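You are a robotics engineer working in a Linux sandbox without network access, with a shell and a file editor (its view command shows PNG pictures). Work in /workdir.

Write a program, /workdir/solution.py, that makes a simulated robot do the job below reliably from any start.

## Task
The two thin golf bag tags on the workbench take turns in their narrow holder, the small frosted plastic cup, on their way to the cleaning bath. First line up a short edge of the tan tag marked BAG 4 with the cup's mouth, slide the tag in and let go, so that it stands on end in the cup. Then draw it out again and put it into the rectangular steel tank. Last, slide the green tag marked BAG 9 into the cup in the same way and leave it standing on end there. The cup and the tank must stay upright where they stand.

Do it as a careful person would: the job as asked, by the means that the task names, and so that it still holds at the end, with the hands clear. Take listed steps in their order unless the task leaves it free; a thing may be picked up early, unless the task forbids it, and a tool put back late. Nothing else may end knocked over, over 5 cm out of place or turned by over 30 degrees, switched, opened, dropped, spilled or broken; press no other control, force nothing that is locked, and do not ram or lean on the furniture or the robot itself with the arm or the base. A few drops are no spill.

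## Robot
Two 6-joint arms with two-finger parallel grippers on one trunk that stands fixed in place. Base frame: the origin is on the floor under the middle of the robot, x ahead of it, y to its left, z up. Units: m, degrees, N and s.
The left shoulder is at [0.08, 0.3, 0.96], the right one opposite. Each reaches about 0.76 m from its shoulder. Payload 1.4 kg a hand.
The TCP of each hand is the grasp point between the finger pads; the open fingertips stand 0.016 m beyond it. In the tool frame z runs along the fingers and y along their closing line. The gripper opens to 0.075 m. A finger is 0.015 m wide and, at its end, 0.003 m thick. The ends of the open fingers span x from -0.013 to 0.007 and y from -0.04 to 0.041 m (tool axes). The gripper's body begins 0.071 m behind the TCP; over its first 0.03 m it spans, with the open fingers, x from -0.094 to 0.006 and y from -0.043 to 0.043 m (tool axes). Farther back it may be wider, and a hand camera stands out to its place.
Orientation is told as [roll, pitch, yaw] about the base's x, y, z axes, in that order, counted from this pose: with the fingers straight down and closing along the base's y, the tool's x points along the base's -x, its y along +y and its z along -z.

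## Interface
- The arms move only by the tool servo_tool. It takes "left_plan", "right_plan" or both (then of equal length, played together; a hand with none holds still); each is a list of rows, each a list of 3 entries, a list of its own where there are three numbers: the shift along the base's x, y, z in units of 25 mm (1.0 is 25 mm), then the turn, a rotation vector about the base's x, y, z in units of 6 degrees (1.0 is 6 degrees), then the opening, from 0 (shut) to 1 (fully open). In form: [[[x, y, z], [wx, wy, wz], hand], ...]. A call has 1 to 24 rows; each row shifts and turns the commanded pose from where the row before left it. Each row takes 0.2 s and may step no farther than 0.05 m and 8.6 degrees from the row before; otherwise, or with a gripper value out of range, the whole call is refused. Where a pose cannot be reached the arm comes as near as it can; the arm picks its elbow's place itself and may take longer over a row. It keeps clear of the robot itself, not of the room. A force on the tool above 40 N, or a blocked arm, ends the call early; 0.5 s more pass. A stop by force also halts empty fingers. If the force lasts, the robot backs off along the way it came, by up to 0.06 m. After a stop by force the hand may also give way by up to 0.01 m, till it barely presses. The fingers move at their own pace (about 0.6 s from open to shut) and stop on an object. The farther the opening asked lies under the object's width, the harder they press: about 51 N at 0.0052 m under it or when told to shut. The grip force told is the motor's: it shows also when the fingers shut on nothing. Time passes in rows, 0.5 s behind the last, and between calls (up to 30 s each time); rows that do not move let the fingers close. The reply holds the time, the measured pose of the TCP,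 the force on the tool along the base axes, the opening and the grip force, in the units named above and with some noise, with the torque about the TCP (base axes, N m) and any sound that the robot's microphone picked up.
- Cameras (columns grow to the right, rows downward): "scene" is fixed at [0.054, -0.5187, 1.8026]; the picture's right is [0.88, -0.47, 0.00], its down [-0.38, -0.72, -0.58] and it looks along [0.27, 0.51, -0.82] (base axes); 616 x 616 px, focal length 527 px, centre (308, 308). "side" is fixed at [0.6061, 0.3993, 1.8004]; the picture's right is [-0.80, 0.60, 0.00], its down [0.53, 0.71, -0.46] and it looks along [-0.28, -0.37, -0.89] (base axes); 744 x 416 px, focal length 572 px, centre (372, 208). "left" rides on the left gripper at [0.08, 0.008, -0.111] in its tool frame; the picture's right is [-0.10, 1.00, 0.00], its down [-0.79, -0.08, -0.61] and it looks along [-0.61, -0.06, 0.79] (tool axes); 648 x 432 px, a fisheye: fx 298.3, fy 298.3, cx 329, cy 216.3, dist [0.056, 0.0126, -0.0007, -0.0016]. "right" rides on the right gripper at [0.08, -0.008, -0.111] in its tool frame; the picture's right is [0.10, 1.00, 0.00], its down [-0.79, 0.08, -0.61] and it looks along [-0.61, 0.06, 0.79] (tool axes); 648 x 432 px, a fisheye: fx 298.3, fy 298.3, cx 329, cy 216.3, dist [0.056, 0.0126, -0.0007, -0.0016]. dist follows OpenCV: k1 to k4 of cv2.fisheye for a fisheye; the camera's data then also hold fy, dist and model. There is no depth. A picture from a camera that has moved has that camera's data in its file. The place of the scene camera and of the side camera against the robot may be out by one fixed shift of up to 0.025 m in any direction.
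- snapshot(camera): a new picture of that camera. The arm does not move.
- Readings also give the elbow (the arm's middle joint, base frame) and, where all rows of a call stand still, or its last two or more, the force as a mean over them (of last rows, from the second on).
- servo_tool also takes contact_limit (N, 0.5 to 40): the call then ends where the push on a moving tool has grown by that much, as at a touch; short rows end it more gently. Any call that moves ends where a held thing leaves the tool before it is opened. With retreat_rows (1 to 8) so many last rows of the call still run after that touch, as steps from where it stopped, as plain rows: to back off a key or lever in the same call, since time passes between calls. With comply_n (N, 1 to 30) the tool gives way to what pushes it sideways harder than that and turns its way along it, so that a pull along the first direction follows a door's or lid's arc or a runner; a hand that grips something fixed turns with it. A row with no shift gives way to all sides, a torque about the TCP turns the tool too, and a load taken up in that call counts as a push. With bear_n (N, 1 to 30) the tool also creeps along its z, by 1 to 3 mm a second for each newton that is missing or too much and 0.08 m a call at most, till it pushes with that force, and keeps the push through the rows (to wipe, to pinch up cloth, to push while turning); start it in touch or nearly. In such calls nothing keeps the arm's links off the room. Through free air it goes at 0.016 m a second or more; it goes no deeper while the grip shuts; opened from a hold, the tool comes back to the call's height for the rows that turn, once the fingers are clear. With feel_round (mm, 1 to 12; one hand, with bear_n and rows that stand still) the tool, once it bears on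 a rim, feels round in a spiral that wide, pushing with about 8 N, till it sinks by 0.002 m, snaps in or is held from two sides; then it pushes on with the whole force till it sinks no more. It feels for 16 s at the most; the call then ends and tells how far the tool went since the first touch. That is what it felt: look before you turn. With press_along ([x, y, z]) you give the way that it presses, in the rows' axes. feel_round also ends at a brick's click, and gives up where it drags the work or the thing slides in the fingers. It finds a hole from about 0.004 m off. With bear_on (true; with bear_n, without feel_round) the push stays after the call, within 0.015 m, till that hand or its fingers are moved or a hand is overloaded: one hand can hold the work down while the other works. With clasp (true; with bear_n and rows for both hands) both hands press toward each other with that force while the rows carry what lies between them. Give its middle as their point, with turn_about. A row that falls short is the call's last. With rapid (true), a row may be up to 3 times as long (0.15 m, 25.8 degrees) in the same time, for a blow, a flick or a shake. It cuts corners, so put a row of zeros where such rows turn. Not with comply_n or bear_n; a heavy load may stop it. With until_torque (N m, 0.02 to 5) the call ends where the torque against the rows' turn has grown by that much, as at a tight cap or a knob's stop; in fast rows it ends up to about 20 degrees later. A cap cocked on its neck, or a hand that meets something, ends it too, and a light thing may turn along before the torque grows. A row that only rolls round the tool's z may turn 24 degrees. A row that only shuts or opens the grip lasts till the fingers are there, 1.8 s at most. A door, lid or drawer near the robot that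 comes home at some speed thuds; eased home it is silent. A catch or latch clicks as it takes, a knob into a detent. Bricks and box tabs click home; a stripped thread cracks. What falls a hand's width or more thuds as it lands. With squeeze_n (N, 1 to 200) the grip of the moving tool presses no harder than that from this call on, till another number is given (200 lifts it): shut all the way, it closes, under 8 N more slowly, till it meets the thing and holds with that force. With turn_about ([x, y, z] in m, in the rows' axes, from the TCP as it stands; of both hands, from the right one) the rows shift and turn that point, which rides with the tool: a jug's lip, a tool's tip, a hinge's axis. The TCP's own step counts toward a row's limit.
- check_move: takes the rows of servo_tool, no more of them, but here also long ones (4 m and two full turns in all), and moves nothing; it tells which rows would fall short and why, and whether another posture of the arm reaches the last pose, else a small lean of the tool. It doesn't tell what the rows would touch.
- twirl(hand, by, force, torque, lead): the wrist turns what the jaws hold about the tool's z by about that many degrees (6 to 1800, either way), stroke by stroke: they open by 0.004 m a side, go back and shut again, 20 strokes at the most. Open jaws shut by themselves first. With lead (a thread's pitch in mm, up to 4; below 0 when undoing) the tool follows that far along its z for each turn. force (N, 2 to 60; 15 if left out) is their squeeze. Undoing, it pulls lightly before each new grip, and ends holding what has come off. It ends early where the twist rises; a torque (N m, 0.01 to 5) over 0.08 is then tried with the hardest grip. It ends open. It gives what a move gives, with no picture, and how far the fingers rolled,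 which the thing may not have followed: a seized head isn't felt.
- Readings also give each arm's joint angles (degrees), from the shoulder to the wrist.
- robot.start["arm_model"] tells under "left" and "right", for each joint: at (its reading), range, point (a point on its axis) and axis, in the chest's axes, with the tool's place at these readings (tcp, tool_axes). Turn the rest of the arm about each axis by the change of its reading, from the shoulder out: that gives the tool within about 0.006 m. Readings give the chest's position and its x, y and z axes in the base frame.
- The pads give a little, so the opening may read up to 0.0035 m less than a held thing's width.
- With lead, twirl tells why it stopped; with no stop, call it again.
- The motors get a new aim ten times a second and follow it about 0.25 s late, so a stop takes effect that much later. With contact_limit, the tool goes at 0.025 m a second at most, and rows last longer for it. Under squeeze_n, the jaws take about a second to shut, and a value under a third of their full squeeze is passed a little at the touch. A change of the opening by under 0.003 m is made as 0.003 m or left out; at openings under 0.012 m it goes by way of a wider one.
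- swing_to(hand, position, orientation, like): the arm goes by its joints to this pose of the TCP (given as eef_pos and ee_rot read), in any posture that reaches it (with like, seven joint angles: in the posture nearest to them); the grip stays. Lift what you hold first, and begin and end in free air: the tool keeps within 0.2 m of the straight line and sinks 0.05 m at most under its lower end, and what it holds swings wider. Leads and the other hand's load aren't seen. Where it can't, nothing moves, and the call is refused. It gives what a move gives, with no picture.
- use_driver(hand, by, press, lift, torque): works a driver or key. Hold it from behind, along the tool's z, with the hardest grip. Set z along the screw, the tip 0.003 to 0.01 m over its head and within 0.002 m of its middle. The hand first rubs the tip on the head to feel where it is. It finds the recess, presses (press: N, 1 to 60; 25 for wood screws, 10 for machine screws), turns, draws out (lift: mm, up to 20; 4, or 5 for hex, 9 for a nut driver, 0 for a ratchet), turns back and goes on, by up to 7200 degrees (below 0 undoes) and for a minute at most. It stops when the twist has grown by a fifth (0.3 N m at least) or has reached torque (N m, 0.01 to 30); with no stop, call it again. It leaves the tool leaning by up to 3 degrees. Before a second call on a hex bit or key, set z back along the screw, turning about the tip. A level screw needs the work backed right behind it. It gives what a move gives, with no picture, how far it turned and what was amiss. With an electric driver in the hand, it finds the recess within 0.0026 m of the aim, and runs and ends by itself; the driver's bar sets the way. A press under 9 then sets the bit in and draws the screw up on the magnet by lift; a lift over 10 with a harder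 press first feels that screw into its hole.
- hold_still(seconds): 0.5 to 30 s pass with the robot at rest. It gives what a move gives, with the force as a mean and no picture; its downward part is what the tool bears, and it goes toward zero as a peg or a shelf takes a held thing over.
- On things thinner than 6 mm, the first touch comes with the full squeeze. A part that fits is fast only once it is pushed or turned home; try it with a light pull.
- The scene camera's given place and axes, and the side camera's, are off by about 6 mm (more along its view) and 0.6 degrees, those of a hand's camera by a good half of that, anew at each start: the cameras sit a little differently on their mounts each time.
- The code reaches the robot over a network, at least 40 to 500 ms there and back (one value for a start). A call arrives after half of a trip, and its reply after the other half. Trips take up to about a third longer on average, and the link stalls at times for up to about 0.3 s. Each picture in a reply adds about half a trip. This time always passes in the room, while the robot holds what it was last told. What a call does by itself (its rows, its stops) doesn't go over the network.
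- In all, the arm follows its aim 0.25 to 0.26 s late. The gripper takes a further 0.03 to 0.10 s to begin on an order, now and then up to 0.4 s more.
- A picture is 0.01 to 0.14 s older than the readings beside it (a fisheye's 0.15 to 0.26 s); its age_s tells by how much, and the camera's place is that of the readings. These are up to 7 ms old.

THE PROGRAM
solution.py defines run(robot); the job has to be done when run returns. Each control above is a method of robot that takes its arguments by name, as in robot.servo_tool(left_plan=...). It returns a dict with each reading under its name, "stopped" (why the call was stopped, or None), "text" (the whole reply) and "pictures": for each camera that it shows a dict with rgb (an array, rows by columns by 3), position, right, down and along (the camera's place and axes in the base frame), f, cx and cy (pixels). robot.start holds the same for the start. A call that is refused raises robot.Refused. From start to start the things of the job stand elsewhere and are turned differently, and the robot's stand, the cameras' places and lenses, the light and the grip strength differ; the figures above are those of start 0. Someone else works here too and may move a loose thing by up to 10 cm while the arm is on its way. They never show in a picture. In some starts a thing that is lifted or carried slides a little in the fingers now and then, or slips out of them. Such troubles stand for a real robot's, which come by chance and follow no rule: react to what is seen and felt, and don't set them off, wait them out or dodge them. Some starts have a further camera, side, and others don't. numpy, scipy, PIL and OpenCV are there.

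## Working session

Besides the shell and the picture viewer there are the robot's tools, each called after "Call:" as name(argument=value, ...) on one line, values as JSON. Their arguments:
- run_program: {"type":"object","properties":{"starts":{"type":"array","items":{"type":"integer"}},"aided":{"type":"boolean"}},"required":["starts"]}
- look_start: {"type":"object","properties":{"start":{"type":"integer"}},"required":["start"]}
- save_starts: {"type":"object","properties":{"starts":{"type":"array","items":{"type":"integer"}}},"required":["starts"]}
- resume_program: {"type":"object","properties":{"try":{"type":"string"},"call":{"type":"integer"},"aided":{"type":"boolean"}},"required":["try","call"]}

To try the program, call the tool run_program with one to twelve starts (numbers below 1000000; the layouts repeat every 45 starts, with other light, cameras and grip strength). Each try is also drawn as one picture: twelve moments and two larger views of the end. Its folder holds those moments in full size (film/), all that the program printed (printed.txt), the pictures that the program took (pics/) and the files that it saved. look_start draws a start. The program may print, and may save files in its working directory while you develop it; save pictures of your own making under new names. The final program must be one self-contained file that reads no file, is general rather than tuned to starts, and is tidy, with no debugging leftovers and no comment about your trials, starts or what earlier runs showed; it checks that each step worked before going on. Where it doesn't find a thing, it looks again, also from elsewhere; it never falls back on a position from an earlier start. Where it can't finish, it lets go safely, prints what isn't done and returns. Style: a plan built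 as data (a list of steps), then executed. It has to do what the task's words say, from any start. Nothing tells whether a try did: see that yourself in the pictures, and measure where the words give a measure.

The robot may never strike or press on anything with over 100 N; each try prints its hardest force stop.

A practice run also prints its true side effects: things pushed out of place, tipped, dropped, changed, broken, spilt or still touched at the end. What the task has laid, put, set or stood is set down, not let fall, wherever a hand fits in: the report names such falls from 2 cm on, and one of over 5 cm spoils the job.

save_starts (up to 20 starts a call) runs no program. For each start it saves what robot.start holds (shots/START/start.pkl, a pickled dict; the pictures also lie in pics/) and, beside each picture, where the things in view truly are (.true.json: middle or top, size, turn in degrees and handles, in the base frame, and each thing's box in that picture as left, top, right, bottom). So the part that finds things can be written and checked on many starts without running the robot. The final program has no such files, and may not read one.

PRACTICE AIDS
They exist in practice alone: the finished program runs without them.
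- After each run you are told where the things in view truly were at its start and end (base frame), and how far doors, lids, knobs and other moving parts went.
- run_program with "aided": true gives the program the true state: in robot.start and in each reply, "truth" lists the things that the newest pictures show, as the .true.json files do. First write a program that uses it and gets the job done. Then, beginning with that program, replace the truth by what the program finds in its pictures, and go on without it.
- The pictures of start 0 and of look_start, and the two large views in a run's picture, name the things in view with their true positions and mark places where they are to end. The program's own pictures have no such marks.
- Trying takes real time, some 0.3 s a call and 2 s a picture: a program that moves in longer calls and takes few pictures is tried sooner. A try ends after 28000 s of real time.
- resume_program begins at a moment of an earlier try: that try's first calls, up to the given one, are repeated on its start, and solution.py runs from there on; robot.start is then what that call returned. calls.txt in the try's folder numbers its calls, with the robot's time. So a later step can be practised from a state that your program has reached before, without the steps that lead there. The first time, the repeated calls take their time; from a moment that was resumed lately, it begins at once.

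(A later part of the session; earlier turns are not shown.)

```bash
cd /workdir && cat src/3_finding.py src/4_room.py
```

```text
# ---------------------------------------------------------------- finding the things

def box_loop(length, width, z, corner, counts):
    a, b = length / 2, width / 2
    xs, ys = np.linspace(corner - a, a - corner, counts[0]), np.linspace(corner - b, b - corner, counts[1])
    return np.vstack([grid(xs, [-b], [z]), grid([a], ys, [z]), grid(xs[::-1], [b], [z]), grid([-a], ys[::-1], [z])])


LABEL_LOOP = box_loop(LABEL_LENGTH, LABEL_WIDTH, TAG_THICK / 2, 0.004, (8, 4))
BORDER_LOOP = box_loop(0.072, 0.039, TAG_THICK / 2, 0.004, (8, 4))
TEXT_AREA = grid(span(0.024, 0.002), span(0.01, 0.002), [TAG_THICK / 2])
TAG_TOP = grid([TAG_LENGTH / 2 - 0.002], span(0.018, 0.003), [0])
TANK_LOOP = box_loop(TANK_LENGTH, TANK_WIDTH, TANK_HEIGHT, 0.014, (9, 7))
TANK_INSIDE = grid(span(0.025, 0.025), span(0.025, 0.025), [TANK_HEIGHT])
FLOOR_LOOP = (CUP_FOOT - CUP_WALL / 2) * heading(np.arange(0, 360, 22.5)) + FLOOR * Z


def cup_loops(eye, feet):
    """The silhouettes of cups that stand at these points."""
    facing = azimuth(eye - feet)[:, None]
    graze = np.degrees(np.arccos(np.minimum(CUP_RIM / norm((eye - feet)[:, :2]), 0.9)))[:, None]
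    share = np.linspace(0.1, 0.9, 5)[:, None]
    radius = CUP_FOOT + share * (CUP_RIM - CUP_FOOT)
    near = CUP_FOOT * heading(facing + graze * np.linspace(-0.8, 0.8, 8))
    far = CUP_RIM * heading(facing + 180 + (180 - graze) * np.linspace(-0.85, 0.85, 10)) + CUP_HEIGHT * Z
    up, down = (radius * heading(facing + side * graze) + share * CUP_HEIGHT * Z for side in (1, -1))
    return feet[:, None] + np.concatenate([near, up, far, down[:, ::-1]], 1)


def stand_out(view, image, loops, gap, cap):
    """How much brighter closed loops of points are inside than outside, from -1 to 1."""
    pixels = view.project(loops)
    normals = unit((np.roll(pixels, -1, -2) - np.roll(pixels, 1, -2))[..., ::-1] * [1, -1])
    normals *= np.sign(dot(normals, pixels - pixels.mean(-2, keepdims=True)))[..., None]
    step = normals * np.maximum(gap / view.pixel_size(loops), 1.3)[..., None]
    inner, outer = pixels - step, pixels + step
    seen = view.sees(inner) & view.sees(outer)
    rise = np.clip((sample(image, inner) - sample(image, outer)) / cap, -1, 1)
    return np.sum(rise * seen, -1) / np.maximum(seen.sum(-1), 0.7 * seen.shape[-1])


def bright_places(view, image, area, step, probes, margin):
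    """Places in an area (middle, reach) where the image is brighter than the bench at the probes."""
    places = area[0] + grid(span(area[1][0], step), span(area[1][1], step), [0])
    pixels = view.project(places[:, None] + probes)
    seen = view.sees(pixels).any(1)
    values = np.median(sample(image, pixels[seen]), 1)
    return places[seen][values > np.percentile(values, 25) + margin] if seen.any() else places[:0]


def candidates(scores, places, yaws, count):
    """The poses with the best scores (by yaw and place) that lie apart, each with its score."""
    best, found = scores.max(0), []
    while len(found) < count and len(best) and best.max() > 0.4:
        k = best.argmax()
        found.append(((places[k], turn(Z, yaws[scores[:, k].argmax()])), best[k]))
        best[norm(places - places[k]) < 0.03] = 0
    return found


def flat_candidates(view, image, loop, places, yaw_step, gap, cap, count):
    yaws = np.arange(0.0, 180.0, yaw_step)
    scores = [stand_out(view, image, places[:, None] + loop @ turn(Z, yaw).T, gap, cap) for yaw in yaws]
    return candidates(np.array(scores), places, yaws, count)


def best_of(found, least):
    """The best of some pairs (pose, quality), or None if none is good enough."""
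    return max((pair for pair in found if pair[1] >= least), key=lambda pair: pair[1], default=None)


def standing(doubt):
    """Spread of a fit for a thing on the bench; doubt is the camera's error in height and tilt."""
    return [0.01, 0.01, doubt[0], doubt[1], doubt[1], 6]


def tag_colour(view, pose):
    """The name of the tag whose label lies at this pose, or None."""
    border, text = (view.project(place(pose, points)) for points in (BORDER_LOOP, TEXT_AREA))
    border, text = border[view.sees(border)], text[view.sees(text)]
    if min(len(border), len(text)) < 8:
        return None
    channels = view.red, view.green, view.blue
    light = sample(view.green, text)
    paper = np.array([np.median(sample(image, text[light >= np.percentile(light, 70)])) for image in channels])
    red, green, blue = np.array([np.median(sample(image, border)) for image in channels]) / np.maximum(paper, 1)
    if np.percentile(light, 8) > 0.85 * paper[1] or paper[2] < 0.55 * paper[0]:
        return None
    if green > 1.35 * red and green > 1.15 * blue:
        return "green"
    return "tan" if red > 0.5 and red > 1.03 * green and green > 1.15 * blue else None


def fit_label(view, name, pose, spread, off):
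    return fit(view, view.blue if name == "tan" else view.red, LABEL, pose, spread, off, 10)


def find_tag(view, name, area, doubt):
    """A tag that lies face up in an area."""
    area = area[0] + TAG_THICK / 2 * Z, area[1]
    places = bright_places(view, view.veil, area, 0.004, 0.0105 * heading(np.arange(0, 360, 45)), 32)
    found = [fit_label(view, name, pose, standing(doubt), 0.003)
             for pose, _ in flat_candidates(view, view.veil, LABEL_LOOP, places, 12, 0.0035, 25, 6)]
    return best_of([pair for pair in found if tag_colour(view, pair[0]) == name], 0.85)


def tag_tint(view, name):
    """An image in which a tag is brighter than frosted plastic and steel."""
    return -view.veil if name == "tan" else view.green - view.red


def best_silhouette(view, image, poses, cap):
    """Of many poses for a tag, the one that stands out most from what lies around it, and by how much."""
    eye = rotate(np.swapaxes(poses[1], 1, 2), view.pose[0] - poses[0])
    outline = tag_outline(eye)
    across = unit(np.cross(outline.along, eye[:, None] - outline.points))
    across *= 0.0012 * np.sign(dot(across, outline.outward))[..., None]
    inner, outer = (view.project(place(poses, outline.points + side * across)) for side in (-1, 1))
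    seen = view.sees(inner) & view.sees(outer)
    rise = np.tanh((sample(image, inner) - sample(image, outer)) / cap)
    scores = np.sum(rise * seen, -1) / np.maximum(seen.sum(-1), 0.6 * seen.shape[-1])
    return pick(poses, scores.argmax()), scores.max()


def standing_pose(foot, facing, lean=0.0):
    """A tag on end: its x axis up, its z axis towards an azimuth, to which its top leans."""
    rot = turn(Z, facing) @ turn(Y, lean) @ np.array([Z, -Y, X]).T
    return foot + rot[..., 0] * TAG_LENGTH / 2, rot


def find_tag_in_cup(view, name, cup):
    facing, bottom, top, along = grid(np.arange(0, 180, 4.0), span(0.009, 0.003), span(0.015, 0.0015),
                                      span(0.002, 0.002)).T
    foot = cup[0] + FLOOR * Z + bottom[:, None] * heading(facing) + along[:, None] * heading(facing + 90)
    poses = standing_pose(foot, facing, np.degrees(np.arcsin((top - bottom) / TAG_LENGTH)))
    pose, score = best_silhouette(view, tag_tint(view, name), poses, 50)
    top = view.project(place(pose, TAG_TOP))
    red, green, blue = (np.median(sample(image, top)) for image in (view.red, view.green, view.blue))
    coloured = red > green > 1.3 * blue if name == "tan" else green > 1.2 * max(red, blue)
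    return (pose, score) if coloured and score > 0.12 else None


def tag_share_of_tank(view, tank):
    """How much of the tank's floor that is in sight has the tan tag's colour, in tag areas."""
    floor = grid(span(TANK_LENGTH / 2 - 0.006, 0.002), span(TANK_WIDTH / 2 - 0.006, 0.002), [FLOOR + TAG_THICK])
    eye = place(invert(tank), view.pose[0])
    mouth = floor + (eye - floor) * (TANK_HEIGHT - floor[:, 2:]) / (eye[2] - floor[:, 2:])
    pixels = view.project(place(tank, floor))
    pixels = pixels[view.sees(pixels) & (abs(mouth[:, :2]) < np.array([TANK_LENGTH, TANK_WIDTH]) / 2 - 0.005).all(1)]
    red, green, blue = (sample(image, pixels) for image in (view.red, view.green, view.blue))
    return np.sum((red > 70) & (red > 1.1 * green) & (red > 1.7 * blue)) * 0.002**2 / (TAG_LENGTH * TAG_WIDTH)


def fit_cup(view, pose, spread, off):
    in_sight = 0.28 if view.pixel_size(pose[0]) < 0.0008 else 0.5  # from close by, a held tag hides much of it
    return fit(view, view.veil, cup_outline, pose, spread, off, 3.5, in_sight=in_sight)


def find_cup(view, area, doubt):
    places = bright_places(view, view.veil, area, 0.004, FLOOR_LOOP[::4] * [0.6, 0.6, 1], 5)
    silhouette = stand_out(view, view.veil, cup_loops(view.pose[0], places), 0.004, 10)
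    floor = stand_out(view, view.veil, places[:, None] + FLOOR_LOOP, 0.004, 10)
    found = []
    for pose, score in candidates(np.sqrt(np.maximum(silhouette, 0) * np.maximum(floor, 0))[None], places, [0.0], 5):
        pose, share = fit_cup(view, pose, standing(doubt), 0.005)
        found.append((pose, share * (0.85 if view.close_to(pose[0]) else score)))
    return best_of(found, 0.52)


def fit_tank(view, pose, spread):
    """The tank as a hand's camera sees it, by its rim and handles."""
    contrast = view.contrast
    pose = close_in(view, contrast, TANK_WIRES.points, pose, spread)
    return fit(view, contrast, TANK_WIRES, pose, spread, 0.002, 0.6, noise=0.6)


def find_tank(view, area, doubt):
    steel = np.minimum(view.grey + 60, view.blue - 15)
    places = bright_places(view, steel, area, 0.008, TANK_INSIDE, 20)
    found = []
    for pose, score in flat_candidates(view, view.grey, TANK_LOOP, places, 6, 0.007, 20, 3):
        if view.close_to(pose[0]):
            found.append(fit_tank(view, pose, standing(doubt)))
        else:
            pose, share = fit(view, view.grey, TANK_MOUTH, pose, standing((doubt[0] / 3, doubt[1])), 0.004, 4, 0.6)
            light = np.median(sample(view.blue, view.project(place(pose, TANK_INSIDE))))
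            found.append((pose, score * share * min(light / 70, 1)))
    return best_of(found, 0.68)


def refit(view, name, pose, off):
    """Measure a thing that is known to lie within off of a pose; returns its pose and match, or None."""
    spread = [off / 2] * 3 + [0.5 + 70 * off] * 2 + [4.0]
    if name in TAGS:
        return best_of([fit_label(view, name, pose, spread, off)], 0.8)
    return best_of([fit_cup(view, pose, spread, off) if name == "cup" else fit_tank(view, pose, spread)], 0.62)


def find(view, name, area, doubt):
    """A thing's pose and how well it matched, or None."""
    if name in TAGS:
        return find_tag(view, name, area, doubt)
    return {"cup": find_cup, "tank": find_tank}[name](view, area, doubt)

# ---------------------------------------------------------------- what is known of the bench

WORK_AREA = np.array([0.5, -0.05, BENCH]), (0.26, 0.6)
MAP_CELL, MAP_CORNER, MAP_SHAPE = 0.01, np.array([0.1, -1.0]), (85, 185)
CLUTTER_HEIGHT = 0.16  # assumed for whatever is not known to be bare wood
FIXED_CAMERA_DOUBT = 0.012, 1.0
FIXED_CAMERA_ERROR = 0.06

TAG_POINTS = grid(span(TAG_LENGTH / 2, TAG_LENGTH / 6), span(TAG_WIDTH / 2, TAG_WIDTH / 4), [0])
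TAG_CORNERS = grid([-1, 1], [-1, 1], [-1, 1]) * [TAG_LENGTH, TAG_WIDTH, TAG_THICK] / 2
HULLS = {
    "tan": TAG_CORNERS,
    "green": TAG_CORNERS,
    "cup": np.vstack([CUP_RIM * heading(np.arange(0, 360, 30.0)) + z * Z for z in (0, CUP_HEIGHT)]),
    "tank": grid([-TANK_LENGTH / 2, TANK_LENGTH / 2], [-TANK_WIDTH / 2, TANK_WIDTH / 2], [0, TANK_HANDLES]),
}


def outside(*excess):
    """Signed distance to a box, from how far a point lies beyond each pair of its faces."""
    excess = np.stack(np.broadcast_arrays(*excess), -1)
    return norm(np.maximum(excess, 0)) + np.minimum(excess.max(-1), 0)


def distance_to(name, pose, points, hollow=False):
    x, y, z = np.moveaxis((points - pose[0]) @ pose[1], -1, 0)
    if name == "cup":
        return outside(np.hypot(x, y) - CUP_RIM - CUP_WALL / 2, z - CUP_HEIGHT)
    if name in TAGS:
        return outside(abs(x) - TAG_LENGTH / 2, abs(y) - TAG_WIDTH / 2, abs(z) - TAG_THICK / 2)
    beyond = outside(abs(x) - TANK_LENGTH / 2 + 0.014, abs(y) - TANK_WIDTH / 2 + 0.014) - 0.014
    walls = outside(abs(beyond + 0.0015) - 0.0015 if hollow else beyond, z - TANK_HEIGHT)
    return np.minimum(walls, outside(abs(abs(x) - TANK_LENGTH / 2) - 0.003, abs(y) - 0.028, z - TANK_HANDLES))


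def upright(pose):
    return pose[0], align(pose[1][:, 2], Z) @ pose[1]


def on_bench(view, name, pose):
    """Slide a thing along the line of sight till it stands on the bench."""
    middle = place(pose, HULLS[name].mean(0))
    level = BENCH + (TAG_THICK / 2 if name in TAGS else 0)
    ray = middle - view.pose[0]
    return upright(shifted(pose, ray * (level - pose[0][2]) / ray[2]))


class Room:
    """The things' poses, and the parts of the bench that were seen to be bare."""

    def __init__(self, robot):
        self.robot = robot
        self.cameras = [name for name in ("scene", "side") if name in robot.start["pictures"]]
        self.things = {}
        self.sightings = {camera: {} for camera in self.cameras}
        self.offsets = {}
        self.anchored = False
        self.bare = {}
        self.clutter = np.zeros(MAP_SHAPE)
        self.front = WORK_AREA[0][0]  # the bench is known to reach at least this far towards the robot

    def area_of(self, name, reach=0.14):
        if name not in self.things:
            return WORK_AREA
        return np.append(self.things[name][0][:2], BENCH), (reach, reach)

    def survey(self, names, pictures=None):
        """Look for things with the fixed cameras; returns the names of those that were seen."""
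        pictures = pictures or {camera: self.robot.snapshot(camera=camera)["pictures"][camera]
                                for camera in self.cameras}
        views = {camera: View(pictures[camera]) for camera in self.cameras}
        seen = []
        for name in names:
            found = {camera: find(view, name, self.area_of(name), FIXED_CAMERA_DOUBT) for camera, view in views.items()}
            poses = {camera: on_bench(views[camera], name, pair[0]) for camera, pair in found.items() if pair}
            if name in TAGS:
                poses = {camera: pose for camera, pose in poses.items() if not self.in_tank(camera, pose[0])}
            if poses:
                self.adopt(name, poses, max(poses, key=lambda camera: found[camera][1]))
                seen.append(name)
        for camera, view in views.items():
            self.map_bare_wood(camera, view)
        self.map_clutter()
        self.front = min([self.front] + [self.things[name][0][0] for name in seen])
        return seen

    def in_tank(self, camera, point):
        return "tank" in self.things and distance_to("tank", self.things["tank"], point + self.offsets.get(camera, 0)) < 0

    def adopt(self, name, poses, clearest):
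        """Take a thing's pose from the cameras that agree with the clearest one."""
        agreeing = [camera for camera in poses if norm(poses[camera][0] - poses[clearest][0]) < 1.5 * FIXED_CAMERA_ERROR]
        places = [poses[camera][0] + self.offsets[camera] for camera in agreeing if camera in self.offsets]
        middle = np.mean(places or [poses[camera][0] for camera in agreeing], 0)
        if name in self.things and norm(middle - self.things[name][0]) > 0.02:
            self.forget_sightings(name)
        self.things[name] = middle, poses[clearest][1]
        for camera in agreeing:
            self.sightings[camera][name] = poses[camera]
            self.offsets.setdefault(camera, middle - poses[camera][0])

    def forget_sightings(self, name):
        for sightings in self.sightings.values():
            sightings.pop(name, None)

    def forget(self, name):
        self.things.pop(name, None)
        self.forget_sightings(name)

    def anchor(self, name, pose, fresh):
        """A hand has measured a thing: move all that the fixed cameras told along with it.

        Unless they have just seen it too, a large shift means that the thing itself was moved.
        """
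        shift = (pose[0] - self.things[name][0]) * [1, 1, 0]
        if norm(shift) < (FIXED_CAMERA_ERROR if fresh or not self.anchored else 0.02):
            self.things = {other: shifted(old, shift) for other, old in self.things.items()}
            self.offsets = {camera: offset + shift for camera, offset in self.offsets.items()}
            self.front += shift[0]
            self.anchored = True
            self.map_clutter()
        else:
            self.forget_sightings(name)
        self.things[name] = pose

    def map_bare_wood(self, camera, view):
        cells = np.append(MAP_CORNER, BENCH) + MAP_CELL * grid(*map(np.arange, MAP_SHAPE), [0])
        pixels = view.project(cells)
        red, green, blue = (sample(image, pixels) + 8 for image in (view.red, view.green, view.blue))
        colour = np.stack([red, np.log(red / green), np.log(green / blue)], -1)
        in_sight = view.sees(pixels)
        warm = in_sight & (colour > [80, 0.12, 0.12]).all(1)
        red, warmth, yellowness = (colour / (np.median(colour[warm], 0) if warm.any() else np.inf)).T
        wood = (red > 0.4) & (warmth > 0.5) & (yellowness > 0.4) & (yellowness < 2 * warmth)
        for name, pose in self.sightings[camera].items():
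            view.cover(place(pose, HULLS[name]), int(0.008 / view.pixel_size(pose[0])))
        self.bare[camera] = self.bare.get(camera, False) | in_sight & (wood | ~view.sees(pixels))

    def map_clutter(self):
        bare = np.zeros(MAP_SHAPE, bool)
        for camera, wood in self.bare.items():
            cells = np.rint(self.offsets.get(camera, Z)[:2] / MAP_CELL).astype(int)
            bare |= np.roll(wood.reshape(MAP_SHAPE), cells, (0, 1))
        self.clutter = np.clip(2.5 * gaussian_filter(1.0 - bare, 1.5) - 0.25, 0, 1)

    def clutter_at(self, points):
        cells = (np.maximum(points[..., :2], [self.front, -np.inf]) - MAP_CORNER) / MAP_CELL
        return sample(self.clutter, cells[..., ::-1])

    def bare_places(self):
        """Points on the bench with bare wood all round them."""
        places = grid(self.front + np.arange(0.04, 0.2, 0.04), span(0.4, 0.04), [BENCH])
        clutter = self.clutter_at(places[:, None] + 0.05 * heading(np.arange(0, 360, 45))).max(1)
        return places[clutter <= np.percentile(clutter, 30)]

    def clearance(self, points, radii, ignore=(), hollow=False):
        """Least distance of rows of spheres to the known things."""
        gaps = [distance_to(name, pose, points, hollow) - radii
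                for name, pose in self.things.items() if name not in ignore]
        return np.min(gaps, (0, -1)) if gaps else np.ones(points.shape[:-2])

    def intrusion(self, points, radii):
        """How deep rows of spheres may reach into unknown things."""
        return np.max(np.maximum(BENCH + CLUTTER_HEIGHT + radii - points[..., 2], 0) * self.clutter_at(points), -1)
```

```bash
cd /workdir && cat src/5_hand.py src/6_planning.py
```

```text
# ---------------------------------------------------------------- the hands

FULL_OPENING = 0.075
ROW_SHIFT, ROW_TURN, MOST_ROWS = 0.025, 6.0, 24
FINGER_PROFILE = np.array([[-4.7, 3, 15.5, 2], [-17, 5, 1.7, 3], [-29, 7, -13, 3], [-47, 14.5, -31, 4],
                           [-70, 22, -49, 5], [-90, 22, -65, 6]])  # far x, thickness, z (mm), points
LINK_RADIUS = 0.05
SAFE_HEIGHT = BENCH + 0.125
FIRST_LEAD, MOST_LEAD = np.array([0.08, 0.55, 0.4, 0.35, 0.25, 0.2]), 1.6  # degrees, joint by joint


class Trouble(Exception):
    """Something did not go as planned; the step is tried again from a fresh look."""


def hand_spheres(opening, held=None):
    """Centres in the tool frame and radii of spheres that stand for a hand and what it holds."""
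    parts = [(grid(np.linspace(far, 6, int(count)), [-500 * opening - thick, 500 * opening + thick], [z]) / 1000, 0.0)
             for far, thick, z, count in FINGER_PROFILE]
    parts += [(grid(np.linspace(-0.094, 0.006, 6), span(0.043, 0.043 / 2), [-0.071, -0.101]), 0.0),
              ([[-0.044, 0, -0.135]], 0.04), ([[0.08, 0, -0.111]], 0.03), ([[0.04, 0, -0.125]], 0.012)]
    if held is not None:
        parts.append((place(held, TAG_POINTS), TAG_THICK / 2))
    return np.vstack([points for points, _ in parts]), np.concatenate([[r] * len(points) for points, r in parts])


def arm_spheres(hand, joints, opening, held=None, skew=np.eye(3)):
    """Spheres for the hand and the arm in the room, for rows of joint angles."""
    positions, rotations, links = forward(hand, joints)
    points, radii = hand_spheres(opening, held)
    return (np.concatenate([place((positions, skew @ rotations), points), links], 1),
            np.append(radii, [LINK_RADIUS] * links.shape[1]))


class Hand:
    """One arm: where it is, what it holds, and how it moves and looks."""

    def __init__(self, robot, room, name):
        self.robot, self.room, self.name = robot, room, name
        self.reading = robot.start
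        self.aim = self.read()
        self.adrift = False  # after a stop, the commanded pose is only known roughly
        self.opening = FULL_OPENING
        self.lead = np.array([-FIRST_LEAD, FIRST_LEAD])  # for joints that turn backwards and forwards
        self.skew = np.eye(3)  # turns the rotation that is read into the true one
        self.mount, self.mount_match = drawn_mount(name), 0.0
        self.tag, self.grip = None, None  # the tag in the hand, and its pose in the tool frame
        self.held_width = 0.0
        self.calibrate(robot.start["pictures"][name])

    def read(self):
        rot = Rotation.from_euler("xyz", self.reading[f"{self.name}_ee_rot"], degrees=True).as_matrix()
        return np.array(self.reading[f"{self.name}_eef_pos"]), rot @ HAND_DOWN

    @property
    def pose(self):
        position, rot = self.read()
        return position, self.skew @ rot

    @property
    def width(self):
        return self.reading[f"{self.name}_gripper_width"]

    def joints_for(self, pose):
        return joints_for(self.name, (pose[0], self.skew.T @ pose[1]))

    def strain(self, poses, opening, held=None, ignore=(), hollow=False, wanted=0.03):
        """A cost for each of many poses: high near joint limits and things, infinite beyond them."""
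        joints = self.joints_for(poses)
        cost, usable = np.full(len(joints), np.inf), slack(joints) > 1
        if usable.any():
            points, radii = arm_spheres(self.name, joints[usable], opening, held, self.skew)
            bulky = radii > 0.01
            gap = np.minimum(self.room.clearance(points, radii, ignore, hollow),
                             (points[:, bulky, 2] - radii[bulky]).min(1) - BENCH)
            cost[usable] = (0.1 * np.maximum(16 - slack(joints[usable]), 0) ** 2
                            + 60 * np.maximum(1 - gap / wanted, 0) ** 2 + np.where(gap > 0.003, 0, np.inf)
                            + 300 * self.room.intrusion(points, radii))
        return cost

    # looking

    def calibrate(self, picture):
        mount, match = measure_mount(self.name, picture, self.width)
        if match > self.mount_match:
            self.mount, self.mount_match = mount, match

    def look(self):
        """A view from the hand's camera, with the hand itself marked as hidden."""
        picture = self.robot.snapshot(camera=self.name)["pictures"][self.name]
        if self.mount_match < 0.9 and self.tag is None:
            self.calibrate(picture)
        view = View(picture, compose(self.pose, self.mount))
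        for side in (1, -1):
            view.cover(place(self.pose, finger_edge(side, self.width)))
        view.cover(place(self.pose, grid(span(0.047, 0.005) - 0.042, span(0.065, 0.01), [-0.06, -0.085])))
        if self.tag:
            self.track(view)
            view.cover(place(compose(self.pose, self.grip), TAG_CORNERS))
        return view

    def track(self, view):
        """Measure how the held tag sits in the fingers, where it may have slid and swivelled."""
        if self.width < TAG_WIDTH / 2:
            return
        found = []
        for swivel in (0, 15, -15, 30, -30):
            guess = compose((FINGERTIP - turn(Y, swivel) @ FINGERTIP, turn(Y, swivel)), self.grip)
            found.append(fit_label(view, self.tag, compose(self.pose, guess), [0.008] * 3 + [8] * 3, 0.016))
            if found[-1][1] > 0.9:
                break
        best = best_of(found, 0.7)
        if not best:
            raise Trouble(f"the {self.tag} tag is not seen in the hand")
        self.grip = compose(invert(self.pose), best[0])

    def level(self, seen, view):
        """Correct the hand's lean and its view by a thing that is upright; returns the thing's true pose."""
        relative = compose(invert(self.pose), seen)
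        self.skew = align(seen[1][:, 2], Z) @ self.skew
        view.pose = compose(self.pose, self.mount)
        return compose(self.pose, relative)

    # moving

    def play(self, aims, rest=1):
        """Command a row for each of these poses (as they are read), then stand still."""
        rows = []
        for aim in aims + aims[-1:] * rest:
            rows.append([((aim[0] - self.aim[0]) / ROW_SHIFT).tolist(),
                         (rotvec(aim[1] @ self.aim[1].T) / ROW_TURN).tolist(), self.opening / FULL_OPENING])
            self.aim = aim
        for first in range(0, len(rows), MOST_ROWS):
            self.reading = self.robot.servo_tool(**{f"{self.name}_plan": rows[first:first + MOST_ROWS]})
            self.adrift |= any("out of reach" in key for key in self.reading)
            if self.reading["stopped"]:
                break
        if self.reading["stopped"] or norm(self.aim[0] - self.read()[0]) > 0.03:
            self.aim, self.adrift = self.read(), True
            raise Trouble(f"the {self.name} arm stopped: {self.reading['stopped'] or 'it fell short'}")
        if self.has_lost_tag():
            raise Trouble(f"the {self.tag} tag has slipped")

    def straight_to(self, aim, pace):
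        shift, spin = aim[0] - self.aim[0], rotvec(aim[1] @ self.aim[1].T)
        count = int(max(norm(shift) / pace, norm(spin) / 5)) + 1
        self.play([(self.aim[0] + shift * share, turn(unit(spin), norm(spin) * share) @ self.aim[1])
                   for share in np.arange(1, count + 1) / count])

    def move(self, pose, pace=0.012, nudges=2, within=0.0015):
        """Go straight to a pose and, if it is in free air, nudge the arm on till it is there.

        Friction keeps each joint short of its aim, so the aim leads by as much as it last trailed.
        Returns by how much the hand misses the pose.
        """
        wanted = self.joints_for(pose)
        for _ in range(1 + nudges):
            way = wanted - joints_for(self.name, self.read())
            aim = wanted + self.lead.mean(0) + np.ptp(self.lead, axis=0) / 2 * np.clip(way / 0.2, -1, 1)
            aim = np.clip(aim, JOINT_LOW, JOINT_HIGH)
            self.straight_to(pick(forward(self.name, aim), 0), pace)
            if nudges:
                trail = np.clip(aim - joints_for(self.name, self.read()), -MOST_LEAD, MOST_LEAD)
                self.lead += 0.6 * (trail - self.lead) * [way < -0.2, way > 0.2]
            if norm(pose[0] - self.pose[0]) < within and norm(rotvec(pose[1] @ self.pose[1].T)) < 600 * within:
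                break
        return self.pose[0] - pose[0]

    def shift(self, by, pace=0.012):
        self.straight_to(shifted(self.aim, by), pace)

    def set_opening(self, opening):
        self.opening = opening
        self.play([self.aim], rest=2)

    def hold(self, name, pose):
        self.tag, self.grip, self.held_width = name, compose(invert(self.pose), pose), self.width

    def let_go(self, opening):
        self.tag = self.grip = None
        self.set_opening(opening)

    def rise(self):
        """Go straight up till the hand and what it holds are clear of the things, or the joints end."""
        points, radii = hand_spheres(self.width, self.grip)
        missing = SAFE_HEIGHT - (place(self.pose, points)[:, 2] - radii).min()
        lifts = [lift for lift in np.arange(0.01, missing, 0.005)
                 if slack(joints_for(self.name, shifted(self.aim, lift * Z))) > 0.5]
        if lifts:
            self.shift(lifts[-1] * Z, pace=0.02)

    def withdraw(self):
        """After trouble: give up a grip that has failed, and get clear."""
        if self.has_lost_tag():
            self.tag = self.grip = None
        if self.tag is None and self.opening == 0:
            self.set_opening(min(self.width + 0.012, FULL_OPENING))
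        self.rise()

    def has_lost_tag(self):
        return self.tag is not None and self.width < self.held_width - 0.002

    def regain_aim(self):
        """Command the present pose outright, so that further steps count from a known one."""
        position, orientation, joints = (self.reading[f"{self.name}_{key}"]
                                         for key in ("eef_pos", "ee_rot", "joint angles"))
        self.aim, self.adrift = self.read(), False
        self.reading = self.robot.swing_to(hand=self.name, position=position, orientation=orientation, like=joints)

    def park(self):
        s = SIDES[self.name]
        pose = np.array([0.2, 0.52 * s, 1.13]), hand_rotation(55 * s, 30)
        if norm(pose[0] - self.aim[0]) > 0.01:
            self.rise()
            self.travel(pose)

    def travel(self, pose):
        """Go to a pose by the joints, with the arm raised on the way as far as things require."""
        if self.adrift:
            self.regain_aim()
        start, goal = joints_for(self.name, self.aim), np.clip(self.joints_for(pose), JOINT_LOW, JOINT_HIGH)
        shoulder = np.eye(6)[1]
        routes = [np.array([start, start - first * shoulder, goal - second * shoulder, goal])
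                  for first, second in itertools.product((0, 5, 10, 16, 24), repeat=2)]
        route = min(routes, key=self.route_cost)
        self.play(self.aims_along(route))

    def route_cost(self, route):
        joints = np.vstack([np.linspace(a, b, 3 + int(abs(b - a).max() / 3)) for a, b in zip(route, route[1:])])
        points, radii = arm_spheres(self.name, joints, max(self.width, self.opening), self.grip, self.skew)
        gaps = np.minimum(self.room.clearance(points, radii), (points[..., 2] - radii).min(1) - BENCH)
        from_ends = np.minimum(*(norm(points - points[end]).max(1) for end in (0, -1)))
        wanted = np.minimum(min(gaps[0], gaps[-1]) + 0.4 * from_ends, 0.04)
        intrusion = self.room.intrusion(points, radii)
        return (abs(np.diff(route, axis=0)).max(1).sum() + 10000 * np.maximum(wanted - gaps, 0).max()
                + 1000 * intrusion.max() + 20 * intrusion.sum())

    def aims_along(self, route):
        aims = []
        for a, b in zip(route, route[1:]):
            positions, rotations, _ = forward(self.name, np.linspace(a, b, 21))
            turns = norm(rotvec(rotations[1:] @ np.swapaxes(rotations[:-1], 1, 2)))
            count = int(np.ceil(20 * max(norm(np.diff(positions, axis=0)).max() / 0.035, turns.max() / 7.5) - 1e-6))
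            if count:
                aims += zip(*forward(self.name, np.linspace(a, b, count + 1)[1:])[:2])
        return aims or [self.aim]

# ---------------------------------------------------------------- where the hands must be

TIP_CORNERS = np.array([[-0.005, 0, 0.0165], [0.006, 0, 0.0165]])
FLARE = 43  # degrees by which a finger widens on the side away from the camera
AZIMUTHS = np.arange(-180.0, 180.0, 5.0)
PINCH_OPENING, DRAW_OPENING = 0.064, 0.026
DRAW_TILTS = 10, 20, 30, 40, 50, 60
ENTRY_DEPTH, DRAW_DEPTH = 0.011, 0.02
DETOUR_COST = 40
TIPPING = [  # the tag's lean, how far the fingertips reach below its top, and the opening
    (14, 0.017, 0.014), (28, 0.015, 0.028), (42, 0.013, 0.042), (56, 0.011, 0.042), (68, 0.009, 0.042)]


def fingertips_at(point, rot):
    """The hand's pose that has the middle of its tips over a point, their lowest corner level with it."""
    corners = TIP_CORNERS @ np.swapaxes(rot, -1, -2)
    return point - corners.mean(-2) * [1, 1, 0] - corners[..., 2].min(-1)[..., None] * Z, rot


def pinch_hold(askew, along, tilt):
    """The hand's pose at the long edges of a lying tag, in the tag's frame."""
    return fingertips_at(np.multiply.outer(along, X) - TAG_THICK / 2 * Z, hand_rotation(askew, tilt))


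END_HOLD = pinch_hold(0, 0.036, -20)


def over_cup(grip, cup, towards, height, back=0.0):
    """The hand's pose that hangs its tag on end, with the lower edge this high over the cup's rim."""
    foot = cup[0] + (CUP_HEIGHT + height) * Z - back * heading(towards)
    return compose(standing_pose(foot, towards + 180), invert(grip))


def insertion_depth(grip):
    """How far a tag can go into the cup with the fingers still clear of the rim."""
    overhang = TAG_LENGTH / 2 + place(invert(grip), TIP_CORNERS)[:, 0].min()
    return min(overhang - 0.0025, CUP_HEIGHT - FLOOR)


def draw_pose(cup, towards, tilt, depth):
    """The hand with its tips this deep in the cup, and the fingers centred in the mouth."""
    ahead = max(depth, ENTRY_DEPTH) / 2 * (np.tan(np.radians(tilt)) - np.tan(np.radians(FLARE - tilt)))
    return fingertips_at(cup[0] + (CUP_HEIGHT - depth) * Z + ahead * heading(towards), hand_rotation(towards, tilt))


def cheapest(costs, *columns):
    """The lowest of some costs, and the entries of the columns that go with it."""
    best = np.argmin(costs)
    return (costs[best], *(column[best] for column in columns))


def choose(options, what):
    """The cheapest of some options that each begin with their cost, without the cost."""
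    cost, *rest = min(options, key=lambda option: option[0])
    if not np.isfinite(cost):
        raise Trouble(f"there is no way to {what}")
    return rest


def plan_look(hand, target, distance, near=None):
    """A pose in free air from which the hand's camera sees a point, past what the hand holds."""
    radial = azimuth(target - arm_base(hand.name))
    aside = (-32, 32) if hand.tag and hand.width > TAG_WIDTH / 2 else (0,)
    towards, tilt, farther, side = grid(radial + span(90, 10), range(0, 70, 10), (0, 0.03, 0.06, 0.09), aside).T
    rot = hand_rotation(towards, tilt)
    ray = turn(X, side) @ turn(Y, -17) @ Z
    poses = target - rotate(rot, hand.mount[0] + (distance + farther)[:, None] * ray), rot
    points, radii = hand_spheres(hand.opening, hand.grip)
    lowest = (place(poses, points)[..., 2] - radii).min(1)
    near = hand_rotation(radial, 20) if near is None else near
    costs = (hand.strain(poses, hand.opening, hand.grip, wanted=0.05) + 2000 * np.maximum(SAFE_HEIGHT - lowest, 0)
             + 0.4 * norm(rotvec(rot @ near.T)) + 100 * farther)
    return tuple(choose([cheapest(costs, *poses)], "look from close by"))


def plan_sighting(hand, towards):
    """The hand's pose, turned as for the way into the cup, from which the whole mouth shows beside the tag."""
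    back, aside = grid((0.03, 0.045, 0.06), (-0.055, 0.055)).T
    position, rot = over_cup(hand.grip, hand.room.things["cup"], towards + 0 * back, 0.022, back[:, None])
    poses = position + aside[:, None] * heading(towards + 90), rot
    costs = hand.strain(poses, PINCH_OPENING, hand.grip, ignore=["cup"], wanted=0.04) - 300 * back
    return tuple(choose([cheapest(costs, *poses)], "look at the cup's mouth"))


def tipping_poses(grip, foot, towards, tilt, fall):
    """The hand's poses for standing its tag on a floor and then easing it over, between loose fingers."""
    rot = hand_rotation(towards, tilt)
    lowest = (place(grip, TAG_CORNERS) @ np.swapaxes(rot, 1, 2))[..., 2].min(1)
    poses = [(foot - rotate(rot, grip[0]) * [1, 1, 0] - lowest[:, None] * Z, rot)]
    for lean, depth, opening in TIPPING:
        top = foot + TAG_LENGTH * (np.sin(np.radians(lean)) * fall + np.cos(np.radians(lean)) * Z)
        poses.append(fingertips_at(top + (TAG_THICK - opening) / 2 * fall - depth * Z, rot))
    return poses


def plan_tipping(hand, middles, near=None):
    """The hand's poses for laying a tag, held by its faces, flat with its middle at one of these points."""
    up = hand.grip[1][:, 0]
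    radial = azimuth(middles.mean(0) - arm_base(hand.name))
    tilts = np.degrees(np.arctan2(-up[0], -up[2])) + span(10, 10)
    index, towards, tilt, side = grid(range(len(middles)), radial + span(90, 10), tilts, [-90, 90]).T
    tags = middles[index.astype(int)], turn(Z, towards + side)
    fits = hand.room.clearance(place(tags, TAG_POINTS), 0, hollow=True) > 0.007
    if not fits.any():
        raise Trouble(f"there is no room for the {hand.tag} tag")
    fall = tags[1][fits, :, 0]
    poses = tipping_poses(hand.grip, tags[0][fits] - TAG_LENGTH / 2 * fall, towards[fits], tilt[fits], fall)
    extra = 0.3 * abs(tilt[fits] - tilts[1]) + (0 if near is None else norm(rotvec(poses[0][1] @ near.T)))

    def strain(pose, lift, *holding):
        return np.maximum(*(hand.strain(shifted(pose, up * Z), *holding, hollow=True, wanted=0.02) for up in (0, lift)))

    options, worst = [], strain(poses[0], 0.1, 0.014, hand.grip)
    for count, (lean, _, opening) in enumerate(TIPPING, 1):
        worst = np.maximum(worst, strain(poses[count], 0.06, opening))
        costs = worst + extra + 60 * np.cos(np.radians(lean))
        options.append((costs.min(), [pick(pose, costs.argmin()) for pose in poses[:count + 1]]))
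    return choose(options, f"lay the {hand.tag} tag flat")[0]


def tank_cost(hand, tilt):
    """Roughly what it will cost this hand to reach into the tank with this tilt."""
    middle = place(hand.room.things["tank"], 0.05 * Z)
    rot = hand_rotation(azimuth(middle - arm_base(hand.name)) + span(60, 15), tilt)
    return min(hand.strain(fingertips_at(middle, rot), 0.04, hollow=True, wanted=0.02).min(), 1000)


def draw_costs(hand, towards, tilt):
    deep = draw_pose(hand.room.things["cup"], towards, tilt, DRAW_DEPTH)
    return (hand.strain(deep, DRAW_OPENING, ignore=["cup", *TAGS])
            + hand.strain(shifted(deep, 0.1 * Z), DRAW_OPENING, ignore=["cup", *TAGS])
            + 0.03 * max(tilt - 30, 0) ** 2 + tank_cost(hand, tilt))


def plan_draw(hands, tag):
    """The hand, its azimuth and its tilt for drawing a tag out of the cup by its faces."""
    side, askew = grid([-90, 90], span(12, 4)).T
    towards = azimuth(tag[1][:, 2]) + side + askew
    return choose([(cost, hand, best, tilt) for hand in hands for tilt in DRAW_TILTS
                   for cost, best in [cheapest(draw_costs(hand, towards, tilt) + 0.5 * askew**2, towards)]],
                  "reach into the cup")


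def later_costs(hands, name):
    """For each azimuth to insert a tag by: what drawing it out again will cost, if that is due."""
    if name != "tan":
        return 0 * AZIMUTHS
    costs = np.min([draw_costs(hand, AZIMUTHS, tilt) for hand in hands for tilt in DRAW_TILTS], 0)
    quarter = len(AZIMUTHS) // 4
    costs = np.minimum(np.minimum(np.roll(costs, quarter), np.roll(costs, -quarter)), 1000)
    return (np.roll(costs, 1) + costs + np.roll(costs, -1)) / 3


def insertion_costs(hand, grip):
    cup = hand.room.things["cup"]
    deep = over_cup(grip, cup, AZIMUTHS, -insertion_depth(grip))
    high = over_cup(grip, cup, AZIMUTHS, 0.02, back=0.04)
    askance = (AZIMUTHS - azimuth(cup[0] - arm_base(hand.name)) + 180) % 360 - 180
    return (hand.strain(deep, PINCH_OPENING, ignore=["cup", *TAGS])
            + hand.strain(high, PINCH_OPENING, grip, ignore=["cup", *TAGS]) + 0.002 * askance**2)


def onward_costs(hands, name):
    """For each hand: what the way into the cup will cost once it holds a tag by its end."""
    later = later_costs(hands, name)
    return {hand: np.min(insertion_costs(hand, invert(END_HOLD)) + later) for hand in hands}


def pinch_costs(hand, poses, opening, name):
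    return sum(hand.strain(shifted(poses, up * Z), opening, ignore=[name], wanted=0.025) for up in (0, 0.04))


def both_ends(tag):
    return np.array([tag[0], tag[0]]), turn(Z, azimuth(tag[1][:, 0]) + np.array([0, 180]))


def plan_pinch(hands, name, onward, keep=None):
    """The hand, the tag's pose, the hold and the opening for pinching a tag off the bench.

    The hold is END_HOLD if that will do; with any other the tag is first moved to a better place.
    """
    options = []
    for hand in hands:
        ends, change = both_ends(hand.room.things[name]), 15 * (hand is not keep)
        cost, *tag = cheapest(pinch_costs(hand, compose(ends, END_HOLD), PINCH_OPENING, name), *ends)
        options.append((cost + onward[hand] + change, hand, tuple(tag), END_HOLD, PINCH_OPENING))
        for most_askew, most_along, opening in ((0, 0.03, 0.062), (14, 0.015, 0.067), (28, 0.015, FULL_OPENING)):
            end, askew, along, tilt = grid([0, 1], sorted({-most_askew, most_askew}),
                                           span(most_along, 0.015), range(-10, 50, 10)).T
            tags, holds = pick(ends, end.astype(int)), pinch_hold(askew, along, tilt)
            costs = (pinch_costs(hand, compose(tags, holds), opening, name) + DETOUR_COST + min(onward.values())
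                     + 1.5 * most_askew + 300 * abs(along) + 0.01 * (tilt - 10) ** 2 + change)
            best = np.argmin(costs)
            options.append((costs[best], hand, pick(tags, best), pick(holds, best), opening))
    return choose(options, f"pinch the {name} tag")


def plan_set_down(hand, onward):
    """A place on bare wood for the tag in the hand, where a hand can then take it by its end."""
    room, name, now = hand.room, hand.tag, compose(hand.pose, hand.grip)
    yaws = AZIMUTHS[::3]
    x, y, yaw = grid(room.front + np.arange(0, 0.2, 0.02), span(0.48, 0.03), yaws).T
    tags = np.stack([x, y, 0 * x + BENCH + TAG_THICK / 2], 1), turn(Z, yaw)
    again = np.min([pinch_costs(other, compose(tags, END_HOLD), PINCH_OPENING, name) + cost + 15 * (other is not hand)
                    for other, cost in onward.items()], 0).reshape(-1, len(yaws))
    again = np.minimum(again, np.roll(again, len(yaws) // 2, 1)).ravel()
    covered = place(tags, 1.4 * TAG_POINTS)
    costs = (again + pinch_costs(hand, compose(tags, invert(hand.grip)), PINCH_OPENING, name)
             + 200 * room.clutter_at(covered).max(1) + np.where(room.clearance(covered, 0, [name]) > 0.01, 0, np.inf)
             + 40 * norm(tags[0] - now[0]) + 0.03 * angle_between(tags[1][..., 0], now[1][:, 0])
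             + 200 * np.maximum(room.front + 0.03 - x, 0))
    return tuple(choose([cheapest(costs, *tags)], f"set the {name} tag down"))
```

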